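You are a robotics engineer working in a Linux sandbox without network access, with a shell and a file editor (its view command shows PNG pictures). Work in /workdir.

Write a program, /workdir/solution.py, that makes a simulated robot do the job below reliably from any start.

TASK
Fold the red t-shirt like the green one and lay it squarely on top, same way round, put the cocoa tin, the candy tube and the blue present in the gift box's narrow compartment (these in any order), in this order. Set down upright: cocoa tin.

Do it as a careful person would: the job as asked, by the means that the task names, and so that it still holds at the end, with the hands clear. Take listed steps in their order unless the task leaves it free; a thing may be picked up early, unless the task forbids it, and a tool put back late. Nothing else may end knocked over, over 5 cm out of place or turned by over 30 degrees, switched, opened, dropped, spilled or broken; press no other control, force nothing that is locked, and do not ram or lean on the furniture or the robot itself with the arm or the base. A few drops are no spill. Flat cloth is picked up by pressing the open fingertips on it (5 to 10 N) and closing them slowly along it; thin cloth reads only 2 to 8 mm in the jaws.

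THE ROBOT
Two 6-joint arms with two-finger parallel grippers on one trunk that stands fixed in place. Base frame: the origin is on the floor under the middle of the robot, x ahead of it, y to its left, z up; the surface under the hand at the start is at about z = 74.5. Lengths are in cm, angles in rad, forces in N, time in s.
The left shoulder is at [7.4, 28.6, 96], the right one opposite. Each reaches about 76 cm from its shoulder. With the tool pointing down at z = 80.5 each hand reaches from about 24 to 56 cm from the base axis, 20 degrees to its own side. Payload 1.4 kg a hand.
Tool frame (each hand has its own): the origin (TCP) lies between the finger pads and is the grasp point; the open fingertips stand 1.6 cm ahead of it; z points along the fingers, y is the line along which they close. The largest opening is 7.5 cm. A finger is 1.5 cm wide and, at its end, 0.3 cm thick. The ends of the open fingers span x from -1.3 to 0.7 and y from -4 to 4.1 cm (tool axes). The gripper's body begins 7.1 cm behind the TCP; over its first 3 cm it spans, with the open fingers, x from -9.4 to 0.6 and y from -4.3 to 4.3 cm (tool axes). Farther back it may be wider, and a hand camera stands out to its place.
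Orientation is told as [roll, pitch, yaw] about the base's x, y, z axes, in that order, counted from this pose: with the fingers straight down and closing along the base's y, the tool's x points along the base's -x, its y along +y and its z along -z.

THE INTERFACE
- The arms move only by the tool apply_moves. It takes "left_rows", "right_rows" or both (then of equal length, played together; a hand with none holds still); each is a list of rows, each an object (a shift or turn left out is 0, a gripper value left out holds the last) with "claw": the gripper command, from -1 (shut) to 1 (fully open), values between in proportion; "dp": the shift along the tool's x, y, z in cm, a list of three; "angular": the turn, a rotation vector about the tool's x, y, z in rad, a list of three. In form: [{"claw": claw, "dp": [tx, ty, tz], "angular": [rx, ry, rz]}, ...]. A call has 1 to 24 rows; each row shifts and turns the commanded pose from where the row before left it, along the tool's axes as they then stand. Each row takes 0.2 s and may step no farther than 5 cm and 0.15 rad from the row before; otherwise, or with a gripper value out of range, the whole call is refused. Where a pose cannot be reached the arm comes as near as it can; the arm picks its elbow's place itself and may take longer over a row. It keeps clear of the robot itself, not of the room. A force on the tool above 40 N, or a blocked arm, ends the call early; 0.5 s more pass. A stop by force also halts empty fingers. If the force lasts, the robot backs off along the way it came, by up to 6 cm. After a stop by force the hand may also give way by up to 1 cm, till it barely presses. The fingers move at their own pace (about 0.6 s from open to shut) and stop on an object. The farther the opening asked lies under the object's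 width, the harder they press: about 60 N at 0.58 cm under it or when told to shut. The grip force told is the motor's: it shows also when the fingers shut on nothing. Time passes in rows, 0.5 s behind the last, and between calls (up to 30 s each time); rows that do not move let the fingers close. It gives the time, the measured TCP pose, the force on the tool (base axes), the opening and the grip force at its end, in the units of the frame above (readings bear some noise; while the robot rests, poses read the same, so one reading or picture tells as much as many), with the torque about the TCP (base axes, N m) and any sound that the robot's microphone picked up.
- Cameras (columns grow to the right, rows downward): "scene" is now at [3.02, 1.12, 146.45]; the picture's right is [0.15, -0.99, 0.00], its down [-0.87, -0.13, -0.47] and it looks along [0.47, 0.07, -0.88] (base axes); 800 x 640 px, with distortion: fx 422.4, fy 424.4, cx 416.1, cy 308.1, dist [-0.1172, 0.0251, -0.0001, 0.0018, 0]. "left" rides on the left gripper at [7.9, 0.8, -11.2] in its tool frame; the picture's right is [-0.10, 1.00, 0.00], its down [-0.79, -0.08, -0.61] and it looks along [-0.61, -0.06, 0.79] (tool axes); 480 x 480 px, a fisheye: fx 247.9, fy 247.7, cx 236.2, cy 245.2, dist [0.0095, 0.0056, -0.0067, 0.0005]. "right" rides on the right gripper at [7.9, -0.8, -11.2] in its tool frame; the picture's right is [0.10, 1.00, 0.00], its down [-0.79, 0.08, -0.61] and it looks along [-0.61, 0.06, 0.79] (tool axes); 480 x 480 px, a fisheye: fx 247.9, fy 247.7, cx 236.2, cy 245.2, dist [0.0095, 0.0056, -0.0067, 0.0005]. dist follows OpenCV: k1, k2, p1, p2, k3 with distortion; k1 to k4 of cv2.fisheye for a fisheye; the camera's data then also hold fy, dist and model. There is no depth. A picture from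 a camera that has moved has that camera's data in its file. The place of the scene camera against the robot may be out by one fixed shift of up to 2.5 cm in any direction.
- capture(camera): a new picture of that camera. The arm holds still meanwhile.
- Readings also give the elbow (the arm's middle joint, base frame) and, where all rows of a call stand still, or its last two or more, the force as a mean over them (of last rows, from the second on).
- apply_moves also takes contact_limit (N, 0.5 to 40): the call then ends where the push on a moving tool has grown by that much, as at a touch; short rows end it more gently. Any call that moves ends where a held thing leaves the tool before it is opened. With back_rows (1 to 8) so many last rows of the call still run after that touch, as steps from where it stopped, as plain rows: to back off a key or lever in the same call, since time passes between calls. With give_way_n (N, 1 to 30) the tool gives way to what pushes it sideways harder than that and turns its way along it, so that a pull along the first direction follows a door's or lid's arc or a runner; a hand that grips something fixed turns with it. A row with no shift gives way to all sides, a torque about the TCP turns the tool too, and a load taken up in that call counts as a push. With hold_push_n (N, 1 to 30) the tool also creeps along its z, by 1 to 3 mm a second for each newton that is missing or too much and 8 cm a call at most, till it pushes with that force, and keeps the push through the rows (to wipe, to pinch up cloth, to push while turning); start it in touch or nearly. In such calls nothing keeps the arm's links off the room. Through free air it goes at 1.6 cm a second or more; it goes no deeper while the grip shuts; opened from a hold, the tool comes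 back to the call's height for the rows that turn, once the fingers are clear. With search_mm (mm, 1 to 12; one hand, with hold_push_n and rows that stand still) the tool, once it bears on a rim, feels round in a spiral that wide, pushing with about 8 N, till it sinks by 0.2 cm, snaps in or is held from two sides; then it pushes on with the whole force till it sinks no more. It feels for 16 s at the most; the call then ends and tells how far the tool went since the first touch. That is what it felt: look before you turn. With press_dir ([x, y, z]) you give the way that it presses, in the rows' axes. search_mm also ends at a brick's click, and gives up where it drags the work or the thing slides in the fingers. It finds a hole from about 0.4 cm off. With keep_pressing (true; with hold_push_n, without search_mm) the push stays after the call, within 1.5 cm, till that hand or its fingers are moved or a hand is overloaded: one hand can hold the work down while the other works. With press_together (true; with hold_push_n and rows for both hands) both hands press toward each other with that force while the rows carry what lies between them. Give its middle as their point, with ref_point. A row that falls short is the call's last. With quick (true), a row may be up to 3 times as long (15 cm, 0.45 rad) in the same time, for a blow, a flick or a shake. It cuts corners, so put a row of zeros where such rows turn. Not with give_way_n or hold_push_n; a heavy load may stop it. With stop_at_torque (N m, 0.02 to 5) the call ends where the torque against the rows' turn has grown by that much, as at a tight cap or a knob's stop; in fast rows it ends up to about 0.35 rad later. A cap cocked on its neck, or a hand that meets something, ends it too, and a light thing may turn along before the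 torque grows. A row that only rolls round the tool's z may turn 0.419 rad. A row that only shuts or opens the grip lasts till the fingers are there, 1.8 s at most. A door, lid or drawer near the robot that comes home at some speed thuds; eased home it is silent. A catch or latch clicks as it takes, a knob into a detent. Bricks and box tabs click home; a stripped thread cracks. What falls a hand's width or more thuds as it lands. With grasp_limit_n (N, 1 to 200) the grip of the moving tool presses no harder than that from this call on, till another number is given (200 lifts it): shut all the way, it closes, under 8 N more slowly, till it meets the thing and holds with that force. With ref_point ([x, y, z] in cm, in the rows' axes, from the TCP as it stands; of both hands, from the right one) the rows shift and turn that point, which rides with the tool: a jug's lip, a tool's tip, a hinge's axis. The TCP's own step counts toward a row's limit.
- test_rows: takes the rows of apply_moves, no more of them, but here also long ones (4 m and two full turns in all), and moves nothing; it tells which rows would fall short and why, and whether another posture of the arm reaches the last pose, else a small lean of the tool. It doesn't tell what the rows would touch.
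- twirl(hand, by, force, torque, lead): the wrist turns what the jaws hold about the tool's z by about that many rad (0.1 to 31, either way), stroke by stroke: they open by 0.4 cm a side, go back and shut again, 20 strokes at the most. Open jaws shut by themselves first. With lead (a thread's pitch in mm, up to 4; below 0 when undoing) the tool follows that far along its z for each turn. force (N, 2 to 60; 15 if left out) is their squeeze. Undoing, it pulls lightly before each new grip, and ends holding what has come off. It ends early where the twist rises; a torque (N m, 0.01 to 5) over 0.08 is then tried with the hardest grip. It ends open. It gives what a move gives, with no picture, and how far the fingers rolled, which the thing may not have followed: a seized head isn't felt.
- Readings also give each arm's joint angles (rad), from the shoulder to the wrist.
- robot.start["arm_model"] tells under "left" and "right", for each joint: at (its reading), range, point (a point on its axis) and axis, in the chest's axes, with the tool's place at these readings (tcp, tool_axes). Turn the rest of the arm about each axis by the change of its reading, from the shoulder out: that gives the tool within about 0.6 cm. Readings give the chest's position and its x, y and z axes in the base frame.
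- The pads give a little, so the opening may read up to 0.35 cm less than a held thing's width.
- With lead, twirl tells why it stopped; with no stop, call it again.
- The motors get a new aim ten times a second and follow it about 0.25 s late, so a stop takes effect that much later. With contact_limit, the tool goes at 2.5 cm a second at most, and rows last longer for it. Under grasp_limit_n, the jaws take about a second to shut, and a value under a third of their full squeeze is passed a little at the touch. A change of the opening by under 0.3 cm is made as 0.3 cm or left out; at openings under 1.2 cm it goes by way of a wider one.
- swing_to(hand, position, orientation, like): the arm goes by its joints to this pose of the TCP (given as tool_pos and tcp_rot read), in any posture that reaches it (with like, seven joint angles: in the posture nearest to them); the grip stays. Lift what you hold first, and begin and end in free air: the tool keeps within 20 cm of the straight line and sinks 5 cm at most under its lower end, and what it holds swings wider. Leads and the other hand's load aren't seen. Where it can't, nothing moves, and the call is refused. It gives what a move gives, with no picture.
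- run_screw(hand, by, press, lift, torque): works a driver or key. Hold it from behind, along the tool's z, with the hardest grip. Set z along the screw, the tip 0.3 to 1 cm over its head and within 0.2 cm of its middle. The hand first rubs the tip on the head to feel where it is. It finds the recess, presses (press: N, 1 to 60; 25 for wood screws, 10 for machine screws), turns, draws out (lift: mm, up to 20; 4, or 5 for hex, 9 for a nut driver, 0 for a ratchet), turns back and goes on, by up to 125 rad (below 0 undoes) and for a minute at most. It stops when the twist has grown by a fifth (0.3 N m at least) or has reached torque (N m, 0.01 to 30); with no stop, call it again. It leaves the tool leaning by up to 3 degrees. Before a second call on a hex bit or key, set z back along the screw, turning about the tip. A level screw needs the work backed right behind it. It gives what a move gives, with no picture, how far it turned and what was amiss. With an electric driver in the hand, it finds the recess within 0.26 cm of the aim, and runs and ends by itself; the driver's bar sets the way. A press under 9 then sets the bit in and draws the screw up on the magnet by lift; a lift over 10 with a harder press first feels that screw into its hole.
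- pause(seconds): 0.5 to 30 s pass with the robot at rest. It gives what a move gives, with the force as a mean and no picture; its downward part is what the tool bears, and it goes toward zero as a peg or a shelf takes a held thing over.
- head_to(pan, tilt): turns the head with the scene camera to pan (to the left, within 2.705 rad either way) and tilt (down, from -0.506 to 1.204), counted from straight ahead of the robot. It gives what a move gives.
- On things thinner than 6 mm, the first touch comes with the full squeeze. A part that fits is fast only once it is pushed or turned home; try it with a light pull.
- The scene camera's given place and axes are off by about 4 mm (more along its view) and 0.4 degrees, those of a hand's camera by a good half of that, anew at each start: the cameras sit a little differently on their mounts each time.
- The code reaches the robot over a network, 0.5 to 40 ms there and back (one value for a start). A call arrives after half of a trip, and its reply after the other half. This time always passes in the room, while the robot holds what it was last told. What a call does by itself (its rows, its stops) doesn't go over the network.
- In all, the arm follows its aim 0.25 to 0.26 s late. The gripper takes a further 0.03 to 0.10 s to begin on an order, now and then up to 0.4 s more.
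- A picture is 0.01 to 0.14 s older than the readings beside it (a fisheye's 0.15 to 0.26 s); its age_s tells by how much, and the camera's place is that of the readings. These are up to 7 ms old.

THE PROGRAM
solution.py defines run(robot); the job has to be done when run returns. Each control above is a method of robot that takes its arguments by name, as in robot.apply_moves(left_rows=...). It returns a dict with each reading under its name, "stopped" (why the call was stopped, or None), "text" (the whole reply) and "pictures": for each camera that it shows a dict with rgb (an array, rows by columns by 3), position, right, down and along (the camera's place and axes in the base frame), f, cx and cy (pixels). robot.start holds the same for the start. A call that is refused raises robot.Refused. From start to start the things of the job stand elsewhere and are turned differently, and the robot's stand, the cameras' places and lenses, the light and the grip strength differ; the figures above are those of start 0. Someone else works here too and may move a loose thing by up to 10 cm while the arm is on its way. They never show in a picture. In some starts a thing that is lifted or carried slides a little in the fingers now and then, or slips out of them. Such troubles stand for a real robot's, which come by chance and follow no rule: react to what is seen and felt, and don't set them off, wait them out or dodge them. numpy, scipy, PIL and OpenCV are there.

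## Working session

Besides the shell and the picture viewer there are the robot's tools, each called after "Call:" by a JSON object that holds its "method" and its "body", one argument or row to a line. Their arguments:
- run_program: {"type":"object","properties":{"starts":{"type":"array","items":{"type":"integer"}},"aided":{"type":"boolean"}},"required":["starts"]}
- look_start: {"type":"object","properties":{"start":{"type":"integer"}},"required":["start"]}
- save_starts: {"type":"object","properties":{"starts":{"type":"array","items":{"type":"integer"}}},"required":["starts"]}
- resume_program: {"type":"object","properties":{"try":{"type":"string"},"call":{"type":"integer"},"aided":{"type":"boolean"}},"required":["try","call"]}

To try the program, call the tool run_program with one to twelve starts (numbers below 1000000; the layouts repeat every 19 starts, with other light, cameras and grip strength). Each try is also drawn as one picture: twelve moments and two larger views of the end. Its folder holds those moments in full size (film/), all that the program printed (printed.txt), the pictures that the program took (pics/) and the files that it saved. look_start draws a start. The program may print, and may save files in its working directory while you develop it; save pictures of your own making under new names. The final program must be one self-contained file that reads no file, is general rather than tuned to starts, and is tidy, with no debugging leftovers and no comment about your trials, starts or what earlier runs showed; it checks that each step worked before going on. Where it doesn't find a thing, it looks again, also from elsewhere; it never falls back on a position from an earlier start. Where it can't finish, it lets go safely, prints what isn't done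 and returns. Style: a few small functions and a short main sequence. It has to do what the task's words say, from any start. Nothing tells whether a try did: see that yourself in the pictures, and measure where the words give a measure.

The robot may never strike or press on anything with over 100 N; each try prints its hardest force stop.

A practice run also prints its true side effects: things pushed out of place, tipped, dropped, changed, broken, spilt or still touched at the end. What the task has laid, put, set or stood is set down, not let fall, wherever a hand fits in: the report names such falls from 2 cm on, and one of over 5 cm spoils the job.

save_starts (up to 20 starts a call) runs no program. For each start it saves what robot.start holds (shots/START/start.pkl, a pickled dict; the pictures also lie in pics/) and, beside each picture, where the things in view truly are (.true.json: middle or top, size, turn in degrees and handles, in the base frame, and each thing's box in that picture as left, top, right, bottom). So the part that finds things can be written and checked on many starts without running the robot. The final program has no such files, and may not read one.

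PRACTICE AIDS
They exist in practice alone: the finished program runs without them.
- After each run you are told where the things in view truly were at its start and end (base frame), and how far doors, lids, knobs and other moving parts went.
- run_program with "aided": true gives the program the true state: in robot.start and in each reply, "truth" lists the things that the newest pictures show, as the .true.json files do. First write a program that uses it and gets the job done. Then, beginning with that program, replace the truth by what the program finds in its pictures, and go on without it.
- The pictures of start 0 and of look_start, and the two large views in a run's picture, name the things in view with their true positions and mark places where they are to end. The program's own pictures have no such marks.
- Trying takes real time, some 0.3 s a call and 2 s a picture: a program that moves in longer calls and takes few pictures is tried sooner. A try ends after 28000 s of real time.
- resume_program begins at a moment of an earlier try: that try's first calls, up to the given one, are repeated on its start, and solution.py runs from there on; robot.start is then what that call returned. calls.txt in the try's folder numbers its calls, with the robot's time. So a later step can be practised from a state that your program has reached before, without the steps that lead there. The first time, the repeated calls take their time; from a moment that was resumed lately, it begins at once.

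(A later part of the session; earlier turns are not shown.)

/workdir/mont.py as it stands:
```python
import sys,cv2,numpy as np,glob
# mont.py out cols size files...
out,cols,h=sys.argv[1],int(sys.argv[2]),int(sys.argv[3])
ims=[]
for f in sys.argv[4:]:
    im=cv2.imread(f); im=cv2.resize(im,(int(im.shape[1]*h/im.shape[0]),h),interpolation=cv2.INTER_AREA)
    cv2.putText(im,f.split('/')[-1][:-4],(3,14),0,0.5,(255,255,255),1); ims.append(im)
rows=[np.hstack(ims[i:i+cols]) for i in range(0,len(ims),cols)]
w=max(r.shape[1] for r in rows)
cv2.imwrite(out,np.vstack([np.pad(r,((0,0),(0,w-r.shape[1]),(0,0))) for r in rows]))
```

Call:
{"method": "run_program", "body": {
  "starts": [28,24,30,33,31,37,26,35,38,44,48,41],
  "aided": true
}}

```text
start 28: the program ran to its end; ended at 334 s after 231 calls; force stops 2, the hardest at 40 N; side effects: none; picture: runs/034_start28/film.png
truly, at the start (base frame, cm): red t-shirt middle [52.1, 31.6, 74.7], its own corners (two of the hem, then the upper outer ends) [[31.5, 11.9, 74.7], [26.9, 44.9, 74.7], [60.0, 58.1, 74.8], [66.9, 8.2, 74.8]], the middle of its top edge [72.2, 34.4, 74.7], 100% lying open; cocoa tin middle [33.7, -32.9, 77.5], turned -52.0 degrees; gift box's narrow compartment top [64.0, -11.3, 74.9], turned -95.0 degrees; candy tube middle [54.4, -32.6, 78.2], turned 80.0 degrees; blue present middle [47.0, -31.7, 76.3], turned 43.0 degrees; folded green t-shirt middle [45.9, -9.7, 75.9], turned -96.0 degrees; flat gift box middle [50.8, -10.1, 76.0], turned -95.0 degrees
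truly, at the end (base frame, cm): red t-shirt middle [43.8, -9.0, 78.2], its own corners (two of the hem, then the upper outer ends) [[52.5, -7.4, 78.4], [51.3, -11.8, 77.1], [46.3, -6.0, 77.1], [45.9, -13.1, 77.9]], the middle of its top edge [54.4, -10.3, 77.2], 27% lying open; cocoa tin middle [63.7, -11.6, 77.9], turned -22.0 degrees; gift box's narrow compartment top [64.0, -11.3, 74.9], turned -95.0 degrees; candy tube middle [64.9, -4.8, 78.6], turned 86.0 degrees; blue present middle [63.8, -18.6, 76.7], turned 85.0 degrees
Done.

start 24: the program ran to its end; ended at 314 s after 203 calls; force stops 0; side effects: none; picture: runs/034_start24/film.png
truly, at the start (base frame, cm): red t-shirt middle [49.6, 28.3, 74.7], its own corners (two of the hem, then the upper outer ends) [[28.8, 8.8, 74.7], [24.5, 41.8, 74.7], [57.8, 54.8, 74.8], [64.2, 4.7, 74.8]], the middle of its top edge [69.7, 30.9, 74.7], 100% lying open; cocoa tin middle [51.7, -40.6, 77.5], turned -66.0 degrees; gift box's narrow compartment top [59.5, -18.3, 74.9], turned -100.0 degrees; candy tube middle [22.4, -26.8, 78.2], turned 59.0 degrees; blue present middle [42.7, -37.9, 76.3], turned -86.0 degrees; folded green t-shirt middle [41.6, -15.0, 75.9], turned -101.0 degrees; flat gift box middle [46.5, -15.9, 76.0], turned -100.0 degrees
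truly, at the end (base frame, cm): red t-shirt middle [40.8, -14.0, 78.1], its own corners (two of the hem, then the upper outer ends) [[50.7, -8.6, 78.3], [49.5, -19.1, 77.1], [43.5, -12.6, 77.1], [42.2, -18.7, 77.8]], the middle of its top edge [51.7, -15.1, 77.7], 29% lying open; cocoa tin middle [60.4, -12.3, 77.9], turned -56.0 degrees; gift box's narrow compartment top [59.5, -18.3, 74.9], turned -100.0 degrees; candy tube middle [59.6, -18.8, 78.6], turned -52.0 degrees; blue present middle [58.1, -25.7, 76.7], turned -102.0 degrees; folded green t-shirt middle [41.7, -15.0, 75.9], turned -101.0 degrees; flat gift box middle [46.5, -15.9, 76.0], turned -100.0 degrees
Done.

start 30: the program ran to its end; ended at 248 s after 164 calls; force stops 4, the hardest at 40 N; side effects: none; picture: runs/034_start30/film.png
truly, at the start (base frame, cm): red t-shirt middle [47.8, 33.8, 74.7], its own corners (two of the hem, then the upper outer ends) [[23.4, 19.2, 74.7], [26.1, 52.3, 74.7], [61.3, 58.0, 74.8], [57.2, 7.8, 74.8]], the middle of its top edge [68.0, 32.2, 74.7], 100% lying open; cocoa tin middle [25.0, -34.4, 77.5], turned 103.0 degrees; gift box's narrow compartment top [56.3, -12.6, 74.9], turned -97.0 degrees; candy tube middle [32.9, -34.2, 78.2], turned -83.0 degrees; blue present middle [53.6, -36.7, 76.3], turned -22.0 degrees; folded green t-shirt middle [38.3, -10.5, 75.9], turned -97.0 degrees; flat gift box middle [43.2, -11.0, 76.0], turned -97.0 degrees
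truly, at the end (base frame, cm): red t-shirt middle [44.6, 25.5, 75.8], its own corners (two of the hem, then the upper outer ends) [[46.3, 17.6, 77.2], [52.0, 35.3, 76.7], [49.2, 46.4, 74.8], [47.8, 29.1, 76.4]], the middle of its top edge [55.8, 20.6, 74.7], 38% lying open; cocoa tin middle [25.0, -34.4, 77.5], turned 103.0 degrees; gift box's narrow compartment top [56.3, -12.6, 74.9], turned -97.0 degrees; candy tube middle [32.9, -34.2, 78.2], turned -83.0 degrees; blue present middle [53.6, -36.7, 76.3], turned -22.0 degrees; folded green t-shirt middle [38.3, -10.5, 75.9], turned -97.0 degrees; flat gift box middle [43.2, -11.0, 76.0], turned -97.0 degrees
Stopped: stopped in row 4 (right hand): the force on the tool passed its limit at 40 N (the readings are from after the stop); the commanded pose is now the measured one
Not done: the red t-shirt, the gifts

start 33: the program ran to its end; ended at 333 s after 222 calls; force stops 0; side effects: none; picture: runs/034_start33/film.png
truly, at the start (base frame, cm): red t-shirt middle [54.1, 32.3, 74.7], its own corners (two of the hem, then the upper outer ends) [[30.1, 16.9, 74.7], [31.9, 50.1, 74.7], [66.9, 56.8, 74.8], [64.2, 6.4, 74.8]], the middle of its top edge [74.4, 31.2, 74.7], 100% lying open; cocoa tin middle [53.6, -35.0, 77.5], turned 94.0 degrees; gift box's narrow compartment top [68.0, -10.5, 74.9], turned -83.0 degrees; candy tube middle [29.4, -20.3, 78.2], turned 56.0 degrees; blue present middle [31.1, -31.9, 76.3], turned -124.0 degrees; folded green t-shirt middle [50.0, -12.7, 75.9], turned -84.0 degrees; flat gift box middle [54.9, -12.1, 76.0], turned -83.0 degrees
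truly, at the end (base frame, cm): red t-shirt middle [48.4, -12.4, 78.2], its own corners (two of the hem, then the upper outer ends) [[56.4, -8.6, 77.4], [57.3, -17.4, 77.9], [51.8, -11.6, 77.1], [48.9, -14.9, 77.5]], the middle of its top edge [59.6, -11.1, 77.1], 30% lying open; cocoa tin middle [68.0, -10.9, 77.9], turned 116.0 degrees; gift box's narrow compartment top [68.1, -10.5, 74.9], turned -83.0 degrees; candy tube middle [67.6, -3.3, 78.6], turned 11.0 degrees; blue present middle [67.8, -18.9, 76.7], turned -65.0 degrees
Done.

start 31: the program ran to its end; ended at 306 s after 202 calls; force stops 0; side effects: none; picture: runs/034_start31/film.png
truly, at the start (base frame, cm): red t-shirt middle [57.6, 34.0, 74.7], its own corners (two of the hem, then the upper outer ends) [[33.2, 19.3, 74.7], [35.8, 52.5, 74.7], [71.0, 58.3, 74.8], [67.1, 8.0, 74.8]], the middle of its top edge [77.8, 32.5, 74.7], 100% lying open; cocoa tin middle [33.1, -38.5, 77.5], turned 88.0 degrees; gift box's narrow compartment top [66.2, -15.6, 74.9], turned -79.0 degrees; candy tube middle [39.5, -41.2, 78.2], turned 111.0 degrees; blue present middle [53.7, -40.6, 76.3], turned 122.0 degrees; folded green t-shirt middle [48.4, -19.1, 75.9], turned -79.0 degrees; flat gift box middle [53.2, -18.1, 76.0], turned -79.0 degrees
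truly, at the end (base frame, cm): red t-shirt middle [46.4, -18.9, 78.1], its own corners (two of the hem, then the upper outer ends) [[52.5, -13.0, 77.8], [58.3, -22.9, 77.1], [46.1, -16.8, 77.1], [48.6, -21.6, 77.5]], the middle of its top edge [57.6, -17.8, 77.4], 29% lying open; cocoa tin middle [65.7, -15.9, 77.9], turned 134.0 degrees; gift box's narrow compartment top [66.1, -15.6, 74.9], turned -79.0 degrees; candy tube middle [65.6, -8.9, 78.6], turned 142.0 degrees; blue present middle [67.8, -22.7, 76.7], turned -151.0 degrees; folded green t-shirt middle [48.3, -18.5, 75.9], turned -78.0 degrees
Done.

start 37: the program ran to its end; ended at 394 s after 263 calls; force stops 0; side effects: none; picture: runs/034_start37/film.png
truly, at the start (base frame, cm): red t-shirt middle [56.5, 22.1, 74.7], its own corners (two of the hem, then the upper outer ends) [[31.6, 8.2, 74.7], [35.4, 41.3, 74.7], [70.8, 45.9, 74.8], [65.1, -4.2, 74.8]], the middle of its top edge [76.7, 19.8, 74.7], 100% lying open; cocoa tin middle [42.4, -45.2, 77.5], turned -66.0 degrees; gift box's narrow compartment top [67.9, -18.0, 74.9], turned -84.0 degrees; candy tube middle [50.0, -49.2, 78.2], turned -130.0 degrees; blue present middle [54.8, -41.1, 76.3], turned -81.0 degrees; folded green t-shirt middle [49.9, -20.0, 75.9], turned -84.0 degrees; flat gift box middle [54.7, -19.4, 76.0], turned -84.0 degrees
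truly, at the end (base frame, cm): red t-shirt middle [49.2, -20.6, 78.2], its own corners (two of the hem, then the upper outer ends) [[58.0, -14.8, 78.0], [58.4, -24.0, 77.8], [51.6, -18.1, 77.1], [50.7, -24.7, 78.2]], the middle of its top edge [59.7, -19.9, 77.7], 28% lying open; cocoa tin middle [68.0, -19.1, 77.9], turned -37.0 degrees; gift box's narrow compartment top [67.9, -18.0, 74.9], turned -84.0 degrees; candy tube middle [67.2, -11.8, 78.6], turned -73.0 degrees; blue present middle [68.6, -26.0, 76.7], turned -71.0 degrees; door middle [-5.0, 83.4, 99.9], turned to 0.0 degrees (shut 0.0, open 100.0); folded green t-shirt middle [49.9, -19.6, 75.9], turned -84.0 degrees
truly, parts that move: door turns from 0 (shut) to 100 (open) degrees: 0 at the start, 0 to 0 on the way, 0 at the end
Done.

start 26: the program ran to its end; ended at 316 s after 205 calls; force stops 0; side effects: none; picture: runs/034_start26/film.png
truly, at the start (base frame, cm): red t-shirt middle [47.9, 31.0, 74.7], its own corners (two of the hem, then the upper outer ends) [[22.7, 17.7, 74.7], [27.2, 50.7, 74.7], [62.7, 54.5, 74.8], [55.9, 4.5, 74.8]], the middle of its top edge [68.0, 28.3, 74.7], 100% lying open; cocoa tin middle [24.0, -39.3, 77.5], turned 88.0 degrees; gift box's narrow compartment top [54.0, -17.9, 74.9], turned -87.0 degrees; candy tube middle [39.7, -40.9, 78.2], turned 132.0 degrees; blue present middle [48.9, -38.9, 76.3], turned -140.0 degrees; folded green t-shirt middle [35.8, -19.1, 75.9], turned -87.0 degrees; flat gift box middle [40.7, -18.7, 76.0], turned -87.0 degrees
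truly, at the end (base frame, cm): red t-shirt middle [34.7, -17.4, 78.2], its own corners (two of the hem, then the upper outer ends) [[39.6, -12.0, 78.3], [44.8, -20.8, 77.1], [35.1, -15.1, 77.1], [36.2, -19.1, 77.4]], the middle of its top edge [45.3, -16.5, 77.4], 27% lying open; cocoa tin middle [53.8, -18.5, 77.9], turned 90.0 degrees; gift box's narrow compartment top [54.0, -17.9, 74.9], turned -87.0 degrees; candy tube middle [53.4, -11.7, 78.6], turned 145.0 degrees; blue present middle [55.2, -25.3, 76.7], turned -86.0 degrees; folded green t-shirt middle [35.9, -17.4, 75.9], turned -85.0 degrees; flat gift box middle [40.7, -18.7, 76.0], turned -87.0 degrees
Not done: the red t-shirt (an edge is 2.5 cm off)

start 35: the program ran to its end; ended at 340 s after 226 calls; force stops 0; side effects: none; picture: runs/034_start35/film.png
truly, at the start (base frame, cm): red t-shirt middle [53.6, 21.2, 74.7], its own corners (two of the hem, then the upper outer ends) [[32.2, 2.3, 74.7], [28.9, 35.4, 74.7], [62.5, 47.4, 74.8], [67.5, -2.8, 74.8]], the middle of its top edge [73.8, 23.2, 74.7], 100% lying open; cocoa tin middle [33.8, -44.0, 77.5], turned 58.0 degrees; gift box's narrow compartment top [65.6, -24.5, 74.9], turned -104.0 degrees; candy tube middle [56.2, -45.7, 78.2], turned -141.0 degrees; blue present middle [43.4, -45.0, 76.3], turned -163.0 degrees; folded green t-shirt middle [47.9, -20.2, 75.9], turned -104.0 degrees; flat gift box middle [52.7, -21.4, 76.0], turned -104.0 degrees
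truly, at the end (base frame, cm): red t-shirt middle [46.8, -19.3, 78.2], its own corners (two of the hem, then the upper outer ends) [[55.9, -19.0, 77.9], [53.7, -26.6, 77.9], [49.2, -18.0, 77.1], [47.1, -21.6, 77.5]], the middle of its top edge [57.2, -22.3, 77.1], 29% lying open; cocoa tin middle [66.0, -18.6, 77.9], turned 92.0 degrees; gift box's narrow compartment top [65.6, -24.5, 74.9], turned -104.0 degrees; candy tube middle [65.4, -25.1, 78.6], turned -145.0 degrees; blue present middle [63.8, -31.4, 76.7], turned -104.0 degrees; folded green t-shirt middle [47.9, -20.2, 75.9], turned -104.0 degrees
Done.

start 38: the program ran to its end; ended at 319 s after 214 calls; force stops 0; side effects: none; picture: runs/034_start38/film.png
truly, at the start (base frame, cm): red t-shirt middle [45.0, 32.1, 74.7], its own corners (two of the hem, then the upper outer ends) [[21.6, 15.8, 74.7], [22.1, 49.1, 74.7], [56.9, 57.1, 74.8], [56.1, 6.7, 74.8]], the middle of its top edge [65.3, 31.8, 74.7], 100% lying open; cocoa tin middle [37.2, -37.6, 77.5], turned -13.0 degrees; gift box's narrow compartment top [61.1, -13.6, 74.9], turned -89.0 degrees; candy tube middle [28.7, -40.2, 78.2], turned 169.0 degrees; blue present middle [52.3, -39.6, 76.3], turned -17.0 degrees; folded green t-shirt middle [42.9, -13.9, 75.9], turned -89.0 degrees; flat gift box middle [47.8, -13.8, 76.0], turned -89.0 degrees
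truly, at the end (base frame, cm): red t-shirt middle [41.8, -13.5, 78.3], its own corners (two of the hem, then the upper outer ends) [[49.4, -7.6, 77.8], [51.7, -20.6, 77.3], [45.3, -11.8, 77.1], [46.0, -17.1, 77.5]], the middle of its top edge [52.4, -12.7, 77.1], 27% lying open; cocoa tin middle [61.5, -6.7, 77.9], turned 4.0 degrees; gift box's narrow compartment top [61.1, -13.6, 74.9], turned -89.0 degrees; candy tube middle [61.4, -13.7, 78.6], turned -135.0 degrees; blue present middle [61.1, -21.1, 76.7], turned 1.0 degrees; folded green t-shirt middle [42.9, -13.9, 75.9], turned -89.0 degrees; flat gift box middle [47.8, -13.8, 76.0], turned -89.0 degrees
Done.

start 44: the program ran to its end; ended at 311 s after 205 calls; force stops 0; side effects: none; picture: runs/034_start44/film.png
truly, at the start (base frame, cm): red t-shirt middle [48.3, 29.6, 74.7], its own corners (two of the hem, then the upper outer ends) [[22.6, 17.3, 74.7], [28.5, 50.1, 74.7], [64.1, 52.4, 74.8], [55.1, 2.7, 74.8]], the middle of its top edge [68.3, 26.0, 74.7], 100% lying open; cocoa tin middle [29.7, -40.2, 77.5], turned 3.0 degrees; gift box's narrow compartment top [55.5, -14.9, 74.9], turned -95.0 degrees; candy tube middle [35.6, -32.3, 78.2], turned 63.0 degrees; blue present middle [51.0, -41.0, 76.3], turned -109.0 degrees; folded green t-shirt middle [37.4, -13.3, 75.9], turned -96.0 degrees; flat gift box middle [42.3, -13.7, 76.0], turned -95.0 degrees
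truly, at the end (base frame, cm): red t-shirt middle [36.5, -11.5, 78.1], its own corners (two of the hem, then the upper outer ends) [[44.9, -9.9, 77.1], [46.2, -15.8, 77.1], [39.2, -8.7, 77.1], [38.3, -13.3, 77.5]], the middle of its top edge [47.7, -13.2, 77.8], 29% lying open; cocoa tin middle [55.3, -15.8, 77.9], turned 13.0 degrees; gift box's narrow compartment top [55.5, -14.9, 74.9], turned -95.0 degrees; candy tube middle [56.3, -8.9, 78.6], turned 62.0 degrees; blue present middle [54.6, -22.3, 76.7], turned -94.0 degrees; folded green t-shirt middle [37.8, -11.7, 75.9], turned -94.0 degrees; flat gift box middle [42.3, -13.7, 76.0], turned -95.0 degrees
Not done: the red t-shirt (an edge is 2.5 cm off)

start 48: the program ran to its end; ended at 322 s after 218 calls; force stops 0; side effects: none; picture: runs/034_start48/film.png
truly, at the start (base frame, cm): red t-shirt middle [45.0, 30.3, 74.7], its own corners (two of the hem, then the upper outer ends) [[21.3, 14.4, 74.7], [22.5, 47.7, 74.7], [57.4, 55.1, 74.8], [55.6, 4.7, 74.8]], the middle of its top edge [65.3, 29.6, 74.7], 100% lying open; cocoa tin middle [21.1, -32.1, 77.5], turned 86.0 degrees; gift box's narrow compartment top [48.3, -9.9, 74.9], turned -89.0 degrees; candy tube middle [37.9, -28.5, 78.2], turned 172.0 degrees; blue present middle [46.2, -35.1, 76.3], turned -108.0 degrees; folded green t-shirt middle [30.1, -10.2, 75.9], turned -90.0 degrees; flat gift box middle [35.0, -10.1, 76.0], turned -89.0 degrees
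truly, at the end (base frame, cm): red t-shirt middle [29.5, -9.1, 78.1], its own corners (two of the hem, then the upper outer ends) [[38.4, -6.3, 77.1], [40.4, -15.2, 77.5], [32.7, -7.1, 77.1], [30.1, -12.7, 77.5]], the middle of its top edge [40.1, -8.8, 77.4], 29% lying open; cocoa tin middle [48.3, -10.9, 77.9], turned 64.0 degrees; gift box's narrow compartment top [48.3, -9.9, 74.9], turned -89.0 degrees; candy tube middle [48.4, -3.8, 78.6], turned -171.0 degrees; blue present middle [48.2, -17.4, 76.7], turned -93.0 degrees; folded green t-shirt middle [30.1, -10.2, 75.9], turned -90.0 degrees; flat gift box middle [35.0, -10.1, 76.0], turned -89.0 degrees
Done.

start 41: the program ran to its end; ended at 292 s after 199 calls; force stops 0; side effects: none; picture: runs/034_start41/film.png
truly, at the start (base frame, cm): red t-shirt middle [54.9, 36.4, 74.7], its own corners (two of the hem, then the upper outer ends) [[33.8, 17.2, 74.7], [30.0, 50.3, 74.7], [63.5, 62.7, 74.8], [69.2, 12.6, 74.8]], the middle of its top edge [75.1, 38.7, 74.7], 100% lying open; cocoa tin middle [51.3, -30.1, 77.5], turned 14.0 degrees; gift box's narrow compartment top [59.5, -9.4, 74.9], turned -91.0 degrees; candy tube middle [27.5, -27.6, 78.2], turned -157.0 degrees; blue present middle [37.7, -34.1, 76.3], turned -26.0 degrees; folded green t-shirt middle [41.4, -9.1, 75.9], turned -91.0 degrees; flat gift box middle [46.3, -9.2, 76.0], turned -91.0 degrees
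truly, at the end (base frame, cm): red t-shirt middle [40.1, -8.2, 78.2], its own corners (two of the hem, then the upper outer ends) [[47.7, -5.3, 77.9], [50.1, -11.1, 77.2], [42.0, -4.6, 77.1], [44.2, -10.2, 78.4]], the middle of its top edge [50.3, -9.1, 77.2], 28% lying open; cocoa tin middle [59.0, -3.2, 77.9], turned 21.0 degrees; gift box's narrow compartment top [59.5, -9.4, 74.9], turned -91.0 degrees; candy tube middle [59.0, -10.0, 78.6], turned -103.0 degrees; blue present middle [59.3, -16.7, 76.7], turned -5.0 degrees; folded green t-shirt middle [41.4, -9.1, 75.9], turned -91.0 degrees
Done.
```

```bash
cd /workdir; mkdir -p old/034; cp p*.py main1.py old/034; python3 sum.py 034; for d in runs/034_*; do echo -n "${d: -2}: "; grep -E '^(off|corner|edges|more)' $d/log.txt | tr '\n' ' '; echo; done; python3 fin.py v/f.png 6 10 79.5 $(ls -d runs/034_* | sort -t t -k3 -n); sed -n '/^expect/,$p' runs/034_start30/log.txt | cut -c1-200 | head -60
```

```text
 24 -10.9,  9.2 -11.2, -8.1   9.0, -8.2   9.4, 10.3 n  9.9, 1.8 80.1 | 21.3 -6.9..-7.4 | 0.22, 0.25 0.18 0.79 0.72 LAPSE [('right', "row 3 (row 3: the arm would meet the robot's body; s LAPSE [('right', "row 1 (row 1: the arm would meet the robot's body; s
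 26 -10.3,  8.8  -9.4, -9.2   7.9,-10.1   9.4,  8.9 n  9.4, 0.1 80.6 | 21.7 -7.4..-6.4 | 0.22, 0.24 0.19 0.82 0.67
 28  -9.7,  8.4 -11.5, -8.8   7.0,-10.3   8.4,  9.7 n  8.5, 0.3 81.1 | 20.6 -5.3..-7.3 | 0.23, 0.21 0.23 0.69 0.69 0.85 LAPSE stopped in row 2 (right hand): the force on the tool passed its  LAPSE stopped in row 5 (right hand): the force on the tool passed its  RETRY   t=109 l [49.3 20.9 77.4] d[-0.1 -0.3 -0.4] a[  5.   0. -33.] F
 30  | 20.6 -3.7..-7.5 | 0.23, 0.0 0.18 0.22 0.65 0.0 0.67 0.23 0.77 RETRY pinch LAPSE [('right', "row 1 (row 1: the arm can't take that pose from this LAPSE stopped in row 6 (right hand): the force on the tool passed its 
 31 -11.6,  8.7 -12.0, -9.2   8.9,-10.7   9.1,  8.6 n  9.3,-1.3 81.8 | 21.0 -8.6..-8.0 | 0.24, 0.2 0.2 0.72 0.8
 33  -9.3,  9.6 -10.2, -7.4   7.6,-11.1   9.1,  9.6 n  9.6, 0.6 81.9 | 21.0 -8.4..-7.6 | 0.2, 0.17 0.23 0.86 0.82 LAPSE [('right', "row 1 (row 1: the arm can't take that pose from this RETRY set RETRY set
 35  -9.9, 10.2 -11.7, -8.5   7.6, -9.5   9.4,  9.3 n  9.5, 0.2 80.9 | 21.2 -7.8..-7.7 | 0.23, 0.2 0.23 0.78 0.62 RETRY   t=297 r [ 43.  -44.2  79.3] d[-0.6 -0.6 -0.8] a[-74.  25.   1.
 37 -10.1,  8.3 -10.6, -9.3  10.4, -9.1   9.4,  7.6 n  9.8,-1.3 80.3 | 21.7 -6.9..-6.8 | 0.25, 0.22 0.2 0.7 0.64 RETRY set RETRY set RETRY set
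 38  -9.9,  8.6 -11.4, -8.3   8.2, -9.6   9.1,  9.8 n  9.5, 1.0 81.0 | 21.3 -7.9..-6.9 | 0.22, 0.22 0.21 0.77 0.46
 41 -10.8,  9.3 -11.1, -8.2   8.2, -8.7   8.6,  9.9 n  8.9, 0.2 80.3 | 21.5 -7.7..-7.7 | 0.24, 0.3 0.22 0.84 0.7
 44 -10.9,  8.1 -11.5, -9.1   7.9,-10.8   9.4,  8.2 n 10.0,-0.8 82.0 | 21.3 -7.7..-8.0 | 0.24, 0.22 0.24 0.7 0.74
 48 -10.4,  9.6  -9.3, -9.3   9.0, -9.7   9.3, 10.2 n 10.0, 1.4 81.4 | 21.4 -7.4..-7.6 | 0.23, 0.21 0.23 0.83 0.71 LAPSE stopped in row 6 (right hand): the held thing left the tool; the stopped in row 6 (right hand): the held thing left the tool; RETRY   t=220 r [ 39.2 -28.2  91.3] d[-0.1 -0.1  1.2] a[ 1. 10.  1.] F
    -10.3   8.8 -11.2  -8.8   8.2  -9.7   9.3   9.6   9.5   0.2  81.0
      0.6   0.6   0.9   0.6   0.9   0.9   0.3   0.8   0.4   1.0   0.6
24: more 5.5 corner 20.9 -3.4 off 1.2 tilt 0.0 off 0.2 tilt -0.5 edges [-11.9  10.8  -9.7  10.5] 
26: more 7.1 corner 21.9 -5.7 off -2.3 tilt 0.0 off 0.4 tilt 0.9 edges [-10.7  10.3  -8.7  11.7] 
28: more 3.4 corner 20.4 -2.5 corner 19.7 -1.6 off -0.8 tilt 0.0 edges [-12.8   8.9 -10.1   9.7] 
30: more 2.5 corner 19.9 -1.6 corner 20.1 -0.8 corner 19.9 -0.2 
31: more 6.8 corner 21.4 -7.1 off -0.3 tilt 0.0 edges [-12.1   9.7 -10.   10.9] 
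33: more 5.8 corner 22.7 -5.3 off -1.4 tilt 0.0 off 0.2 tilt 0.6 edges [-11.    9.7 -10.8  10.8] 
35: more 3.6 corner 20.7 -6.3 off 1.7 tilt 0.0 off 1.3 tilt -0.7 off -0.2 tilt -1.2 edges [-12.1   9.7 -10.1  10.9] 
37: more 8.5 corner 21.8 -5.7 off 2.4 tilt 0.0 off 0.6 tilt -1.0 edges [-11.3  10.1 -10.6   9.5] 
38: more 5.4 corner 21.3 -2.9 off -2.2 tilt 0.0 off 0.9 tilt 0.9 edges [-11.4   9.6 -10.   10.3] 
41: more 4.3 corner 20.6 -5.2 off -0.4 tilt 0.0 edges [-11.9   9.4  -9.2  10.7] 
44: more 4.7 corner 21.4 -6.6 off -1.0 tilt 0.0 off -0.6 tilt 0.4 edges [-11.6  10.8  -8.8  11.7] 
48: more 3.1 corner 20.6 -7.4 off -2.1 tilt 0.0 off 0.5 tilt 0.8 edges [-10.8  10.3  -9.6  11. ] 
expect (13.3 20.8 4°)
place (14.5 17.8 9°) 1.0
place (14.7 17.6 10°) 1.0
place (39.1 -10.4 -7°) 1.0
box [ 43.83 -10.79  -0.12] 0.75
TRUE  corners [[33.6, 25.1], [23.6, 20.2], [18.7, -6.3], [42.2, -6.0]] own [[32.2, -4.4], [36.4, 14.2], [33.6, 25.1], [31.7, 7.2]] neck [41.  -0.4] top 78.5
near 19.6 edge v -7.1..-7.6
fix left [ 0.9  0.1 -0. ] [ 0. -5. -2.] 1.0 246
fix left [ 0.7 -0.3  0.4] [ 2. -2. -3.] 1.0 360
down    t=104 l [51.6 17.3 74.8] d[-1.2  0.5 -2.8] a[10.  7.  6.] F[-3.  0.  7.] w 5.81
   off [array([0. , 0.1])]
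shut    t=106 l [51.5 19.1 74.9] d[-1.6  1.4 -2.8] a[10.  8.  5.] F[ 4. -3. 11.] w 0.67
   off [array([ 0.4, -0.9])]
   widths [0.65]
fix right [ 0.2 -1.6 -0.1] [-3.  1. -0.] 1.0 334
corner 19.9 -1.6
down    t=124 r [36.7 16.6 76.1] d[-2.2  2.5 -6.2] a[11. 30. 11.] F[ -8. -15.  27.] w 5.62
   off [array([-0.1, -3.2])]
LAPSE stopped in row 6 (right hand): the force on the tool passed its limit at 40 N (the readings are from after the stop); the commanded pose is now the measured one
shut    t=128 r [37.2 15.6 75.5] d[-3.   6.2 -5.6] a[11. 28.  4.] F[ -6. -20.  31.] w 0.00
   off [array([ 0.8, -7. ])]
   widths [0.0]
RETRY pinch
down    t=138 r [36.2 21.3 77.6] d[-1.5 -5.6 -8.2] a[17. 36. 28.] F[-6. -6. 20.] w 5.56
   off [array([-0.5,  1. ])]
LAPSE stopped in row 3 (right hand): the force on the tool passed its limit at 40 N (the readings are from after the stop); the commanded pose is now the measured one
RETRY   t=139 l [51.1 19.2 77.5] d[ 0.2 -0.4 -0.5] a[  7.   0. -33.] F[ 0.  0. -0.] w 0.63 | r [36.7 20.9 77.5] d[0. 0. 0.] a[17. 35. 26.] F[2. 0. 5.] w 3.29
stopped in row 3 (right hand): the force on the tool passed its limit at 40 N (the readings are from after the stop); the commanded pose is now the measured one
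reset   t=151 l [21.7 48.8 99. ] d[ 0.3  1.2 -1. ] a[51.  1.  1.] F[-0. -1. -2.] w 4.03 | r [ 29.2 -31.2 110.8] d[-0.2  0.2  0.2] a[-1. 33.  0.] F[-1. -0. -3.] w 4.00
expect (13.3 20.8 4°)
place (14.4 18.9 6°) 1.0
place (14.4 18.9 6°) 1.0
place (39.1 -10.4 -6°) 1.0
box [ 43.85 -10.76  -0.12] 0.76
TRUE  corners [[33.6, 25.0], [23.7, 20.1], [19.2, -4.9], [40.0, -7.1]] own [[31.4, -4.6], [36.8, 14.1], [33.6, 25.0], [32.2, 7.6]] neck [41.  -0.5] top 78.6
near 20.4 edge v -6.1..-7.4
fix left [ 1.  0. -0.] [ 0. -5. -2.] 1.0 251
fix left [ 1.  -0.3  0.2] [ 2. -1. -3.] 1.0 353
down    t=166 l [51.1 16.9 74.9] d[-1.1  0.2 -3.4] a[7. 7. 7.] F[-1.  0.  7.] w 5.81
   off [array([0.2, 0.1])]
shut    t=168 l [51.1 18.4 74.8] d[-1.3  1.4 -3.4] a[7. 7. 7.] F[ 4. -6. 11.] w 0.68
   off [array([ 0.5, -1.3])]
   widths [0.67]
fix right [ 0.1 -1.6 -0.1] [-3.  1. -0.] 1.0 322
corner 20.1 -0.8
down    t=186 r [37.3 21.6 76.6] d[-2.5 -3.7 -8. ] a[20. 44. 10.] F[-5. -8. 18.] w 5.51
   off [array([0.6, 0.9])]
shut    t=189 r [38.1 24.5 76.6] d[-3.5 -4.  -8. ] a[20. 45. 11.] F[-2. -7. 13.] w 0.25
   off [array([1.6, 1. ])]
   widths [0.23]
RETRY pinch
down    t=197 r [35.9 21.  76.7] d[-1.5 -3.2 -6.1] a[21. 42. 10.] F[-6. -5. 12.] w 5.56
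   off [array([-0.7, -0.2])]
LAPSE stopped in row 6 (right hand): the force on the tool passed its limit at 40 N (the readings are from after the stop); the commanded pose is now the measured one
RETRY   t=199 l [50.7 18.8 77.9] d[ 0.2 -0.7 -0.9] a[  4.   0. -31.] F[-0. -1. -0.] w 0.65 | r [36.7 19.9 76.5] d[0. 0. 0.] a[19. 39.  3.] F[0. 2. 4.] w 0.00
stopped in row 6 (right hand): the force on the tool passed its limit at 40 N (the readings are from after the stop); the commanded pose is now the measured one
reset   t=211 l [ 21.4  48.2 100.8] d[ 0.6  1.8 -2.8] a[51.  3.  2.] F[-0. -2. -2.] w 3.94 | r [ 29.2 -31.  110.7] d[-0.2  0.   0.3] a[-0. 32.  0.] F[-0.  0. -4.] w 4.00
expect (13.3 20.8 4°)
place (14.5 22.8 -1°) 1.0
place (14.4 22.9 -1°) 1.0
```

View /workdir/v/f.png

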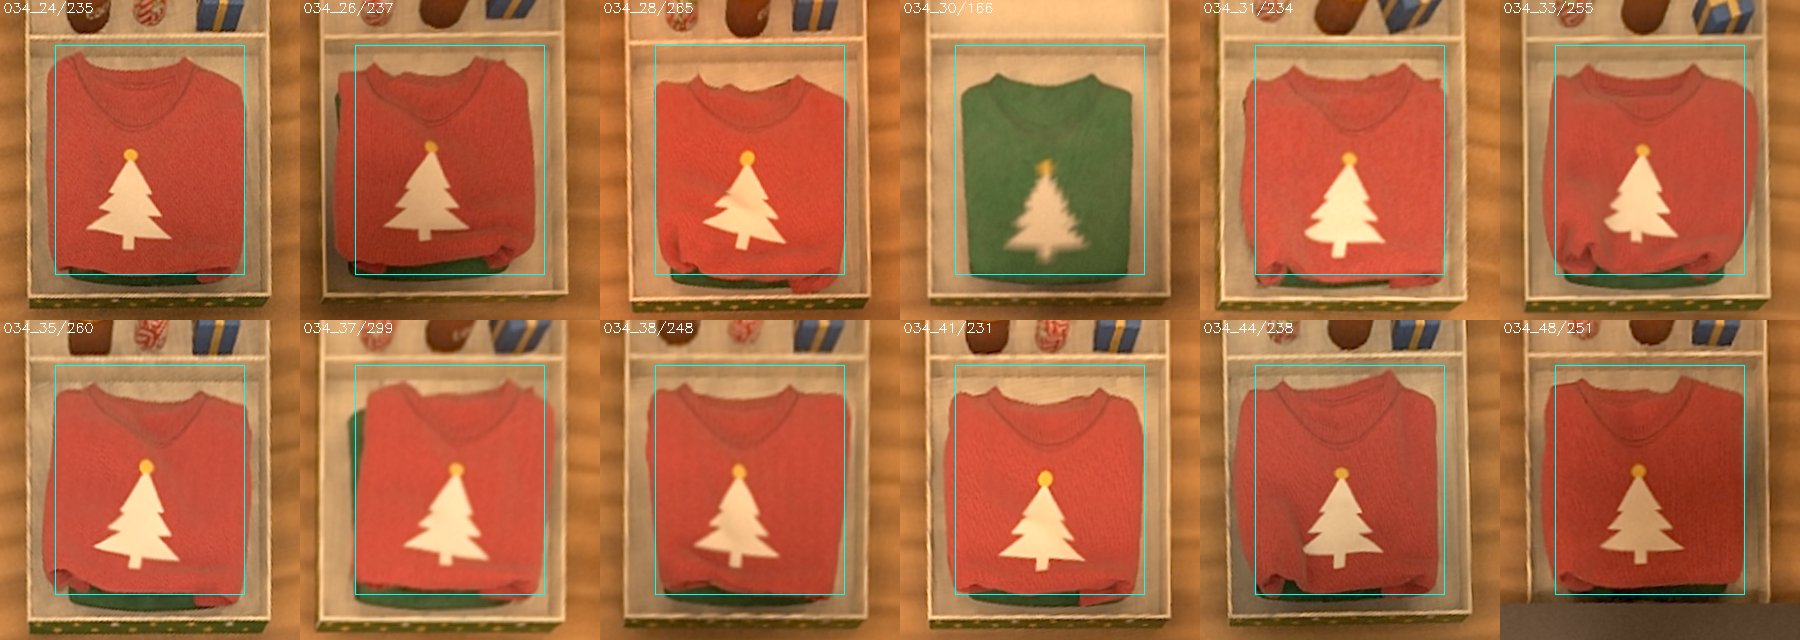

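```bash
cd /workdir; D=runs/034_start30; ls $D/film | tr '\n' ' '; ls $D/pics/*_right.png | tr '\n' ' '; grep -n LAPSE $D/log.txt | cut -c1-260; sed -n '/^expect/,/^RETRY  /p' runs/034_start28/log.txt | cut -c1-200 | tail -12; grep -B3 -A2 LAPSE runs/034_start24/log.txt | cut -c1-300
```

```text
00_0s.png 01_7s.png 02_32s.png 03_51s.png 04_70s.png 05_85s.png 06_106s.png 07_125s.png 08_152s.png 09_180s.png 10_223s.png 11_248s.png runs/034_start30/pics/000_right.png runs/034_start30/pics/014_right.png runs/034_start30/pics/037_right.png runs/034_start30/pics/097_right.png runs/034_start30/pics/100_right.png runs/034_start30/pics/142_right.png runs/034_start30/pics/145_right.png runs/034_start30/pics/185_right.png runs/034_start30/pics/188_right.png 28:LAPSE [('right', "row 1 (row 1: the arm can't take that pose from this posture; short by 0.0 cm and 0.122 rad)")]
66:LAPSE stopped in row 6 (right hand): the force on the tool passed its limit at 40 N (the readings are from after the stop); the commanded pose is now the measured one
73:LAPSE stopped in row 3 (right hand): the force on the tool passed its limit at 40 N (the readings are from after the stop); the commanded pose is now the measured one
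101:LAPSE stopped in row 6 (right hand): the force on the tool passed its limit at 40 N (the readings are from after the stop); the commanded pose is now the measured one
121:LAPSE stopped in row 4 (right hand): the force on the tool passed its limit at 40 N (the readings are from after the stop); the commanded pose is now the measured one
   want [ 34.  -32.7  77.8]
   rise 8
in hand 0.84 [-0.37  0.86  0.23  0.24]
fix right [ 0.1 -0.1 -0.3] [-0.  2. -0.] 0.9 207
low 15  t=325 r [ 62.9 -11.5  80.4] d[ 0.4 -0.4 -0.2] a[-5. 40.  0.] F[2. 1. 1.] w 4.55
   want [ 63.  -11.5  80.6]
set     t=326 r [ 63.4 -11.3  79.9] d[-0.1 -0.6 -1.6] a[-5. 42.  1.] F[1. 1. 1.] w 4.55
in hand 0.87 [-0.27  0.4  -0.01  0.  ]
   lean 8.0
find cocoa tin 2.70 0.76 [ 64.3 -11.   77.5] 0 0; 1.92 0.35 [ 65.  -11.2  76.8] -11 1;
find candy tube 2.75 0.46 [65.4 -3.9 78.2] 0 0; 1.91 0.46 [63.3 -3.9 76.2] 181 1;
find blue present 1.97 0.41 [ 64.4 -18.3  76.3] -11 0; 1.97 0.41 [ 64.4 -18.3  76.3] 78 0;
plan candy tube 1.6 [101.  20.] [-11.  20.] [13.2 -0.8]
refind candy tube 0.8 [-0.5 -0.3 -0.2] 0.0
refind candy tube 0.79 [ 0.   0.2 -0.2] 0.0
LAPSE [('right', "row 3 (row 3: the arm would meet the robot's body; short by 0.9 cm and 0.0 rad)")]
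LAPSE [('right', "row 1 (row 1: the arm would meet the robot's body; short by 0.5 cm and 0.0 rad)")]
grip    t=290 r [ 22.2 -27.2  79.1] d[-0.3 -0.3 -0.3] a[101.  20.  -1.] F[ 1. -1.  3.] w 3.49
   want [ 22.1 -27.   78.6]
```

```bash
cd /workdir; D=runs/034_start30; python3 mont.py v/m.png 2 600 $D/film/07_125s.png $D/pics/100_right.png $D/film/09_180s.png $D/pics/145_right.png; sed -n '1,36p' $D/log.txt | cut -c1-220; grep -A12 -m1 '^corner' runs/034_start28/log.txt | cut -c1-200
```

```text
true (24.8 35.8 -5°) (43.2 -11.0 -7°) (38.3 -10.5 -7°)
place (39.7 -10.6 -7°) 1.0
box [ 44.56 -10.98  -0.12] 0.76
place (26.4 36.4 -5°) 0.83
survey -42.5 [ 0.   0.  -1.3]
place (25.7 35.9 -5°) 0.99
place (39.1 -10.4 -6°) 1.0
box [ 43.83 -10.75  -0.12] 0.78
short 1.7
fix left [ 0.8  0.1 -0. ] [ 0. -0. -3.] 1.0 390
fix right [ 1.7 -3.8 -0.2] [-1.  0. -2.] 1.0 238
down    t=20 l [26.  50.5 74.7] d[-0.8 -0.5 -1.4] a[85.  1. -3.] F[-0.  1. 10.] w 3.22 | r [22.8 26.  76.2] d[-1.  -3.7 -6.2] a[87. 28.  7.] F[-2. -5. 12.] w 3.15
   off [array([-0.2, -0. ]), array([-0.1,  1.1])]
shut    t=23 l [26.7 50.2 74.8] d[-0.1 -0.4 -1.4] a[85.  0. -3.] F[-4. -1. 10.] w 0.23 | r [23.6 26.  75.9] d[-0.4 -3.7 -5.9] a[87. 28.  8.] F[-1. -2. 10.] w 0.00
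   off [array([-1. , -0.2]), array([-1. ,  1.2])]
   widths [0.23, 0.0]
RETRY pinch
down    t=31 r [23.6 25.2 76.2] d[-0.7 -3.2 -5.4] a[87. 28.  6.] F[-0. -1. 11.] w 3.19
   off [array([0.2, 0.4])]
shut    t=33 r [24.6 25.1 75.9] d[-0.1 -3.2 -5.1] a[86. 27.  6.] F[-4. -5. 10.] w 0.18
   off [array([-0.4,  0.4])]
   widths [0.18]
aim (7.7 31.6 0°)
fix left [-0.9  2.4  0.1] [-4.  0. -8.] 0.84 310
fix right [-2.6 -3.9 -0.9] [ 1.  0. -0.] 0.94 366
upper (9.6 29.3 5°)
there   t=47 l [45.9 45.4 76.1] d[-0.5 -0.3 -1.4] a[95.  1.  8.] F[-0. -0.  1.] w 0.23 | r [48.8 20.8 77.5] d[-1.7 -2.2 -3.7] a[ 95.  36. -38.] F[0. 4. 4.] w 0.16
LAPSE [('right', "row 1 (row 1: the arm can't take that pose from this posture; short by 0.0 cm and 0.122 rad)")]
wiped   t=53 l [49.  45.8 75.1] d[-0.2 -0.4 -1. ] a[95.  1.  9.] F[-4. -2.  2.] w 2.02 | r [52.  22.1 78.3] d[-1.4 -3.1 -6.8] a[ 89.  46. -45.] F[-5. -4.  6.] w 2.02
reset   t=58 l [22.3 50.5 97.7] d[-0.3 -0.5  0.3] a[50.  1.  1.] F[3. 2. 0.] w 2.03 | r [ 29.7 -30.6 111. ] d[-0.7 -0.4 -0. ] a[ 2. 34.  1.] F[-1. -0. -3.] w 2.05
place (12.6 29.8 4°) 0.92
place (12.6 29.8 4°) 0.92
place (39.1 -10.4 -6°) 1.0
box [ 43.83 -10.78  -0.12] 0.77
TRUE  corners [[33.3, 24.6], [23.7, 19.1], [23.8, -20.0], [33.8, -24.9]] own [[35.1, -14.9], [36.9, 13.8], [33.3, 24.6], [33.8, -24.9]] neck [42.6 -0.1] top 77.6
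fix left [ 1.2 -0.1  0. ] [-0. -1. -4.] 1.0 211
corner 20.4 -2.5
down    t=106 r [34.4 22.7 76.6] d[-1.9 -2.8 -6.5] a[13. 29. 20.] F[-5. -7. 14.] w 5.52
   off [array([-0.3,  2. ])]
LAPSE stopped in row 2 (right hand): the force on the tool passed its limit at 40 N (the readings are from after the stop); the commanded pose is now the measured one
LAPSE stopped in row 5 (right hand): the force on the tool passed its limit at 40 N (the readings are from after the stop); the commanded pose is now the measured one
RETRY   t=109 l [49.3 20.9 77.4] d[-0.1 -0.3 -0.4] a[  5.   0. -33.] F[1. 0. 0.] w 0.67 | r [34.7 22.3 76.4] d[0. 0. 0.] a[13. 28. 17.] F[0. 0. 3.] w 2.74
stopped in row 5 (right hand): the force on the tool passed its limit at 40 N (the readings are from after the stop); the commanded pose is now the measured one
reset   t=116 l [22.1 49.  99.1] d[-0.1  1.  -1.1] a[51.  1.  1.] F[ 0. -1. -2.] w 3.96 | r [ 29.2 -31.2 110.5] d[-0.2  0.2  0.5] a[-1. 32.  0.] F[-0. -1. -2.] w 4.03
expect (11.8 20.9 5°)
place (13.0 17.9 10°) 1.0
place (13.0 17.9 10°) 1.0
place (46.3 -10.0 -5°) 1.0
box [ 51.29 -10.4   -0.09] 0.61
```

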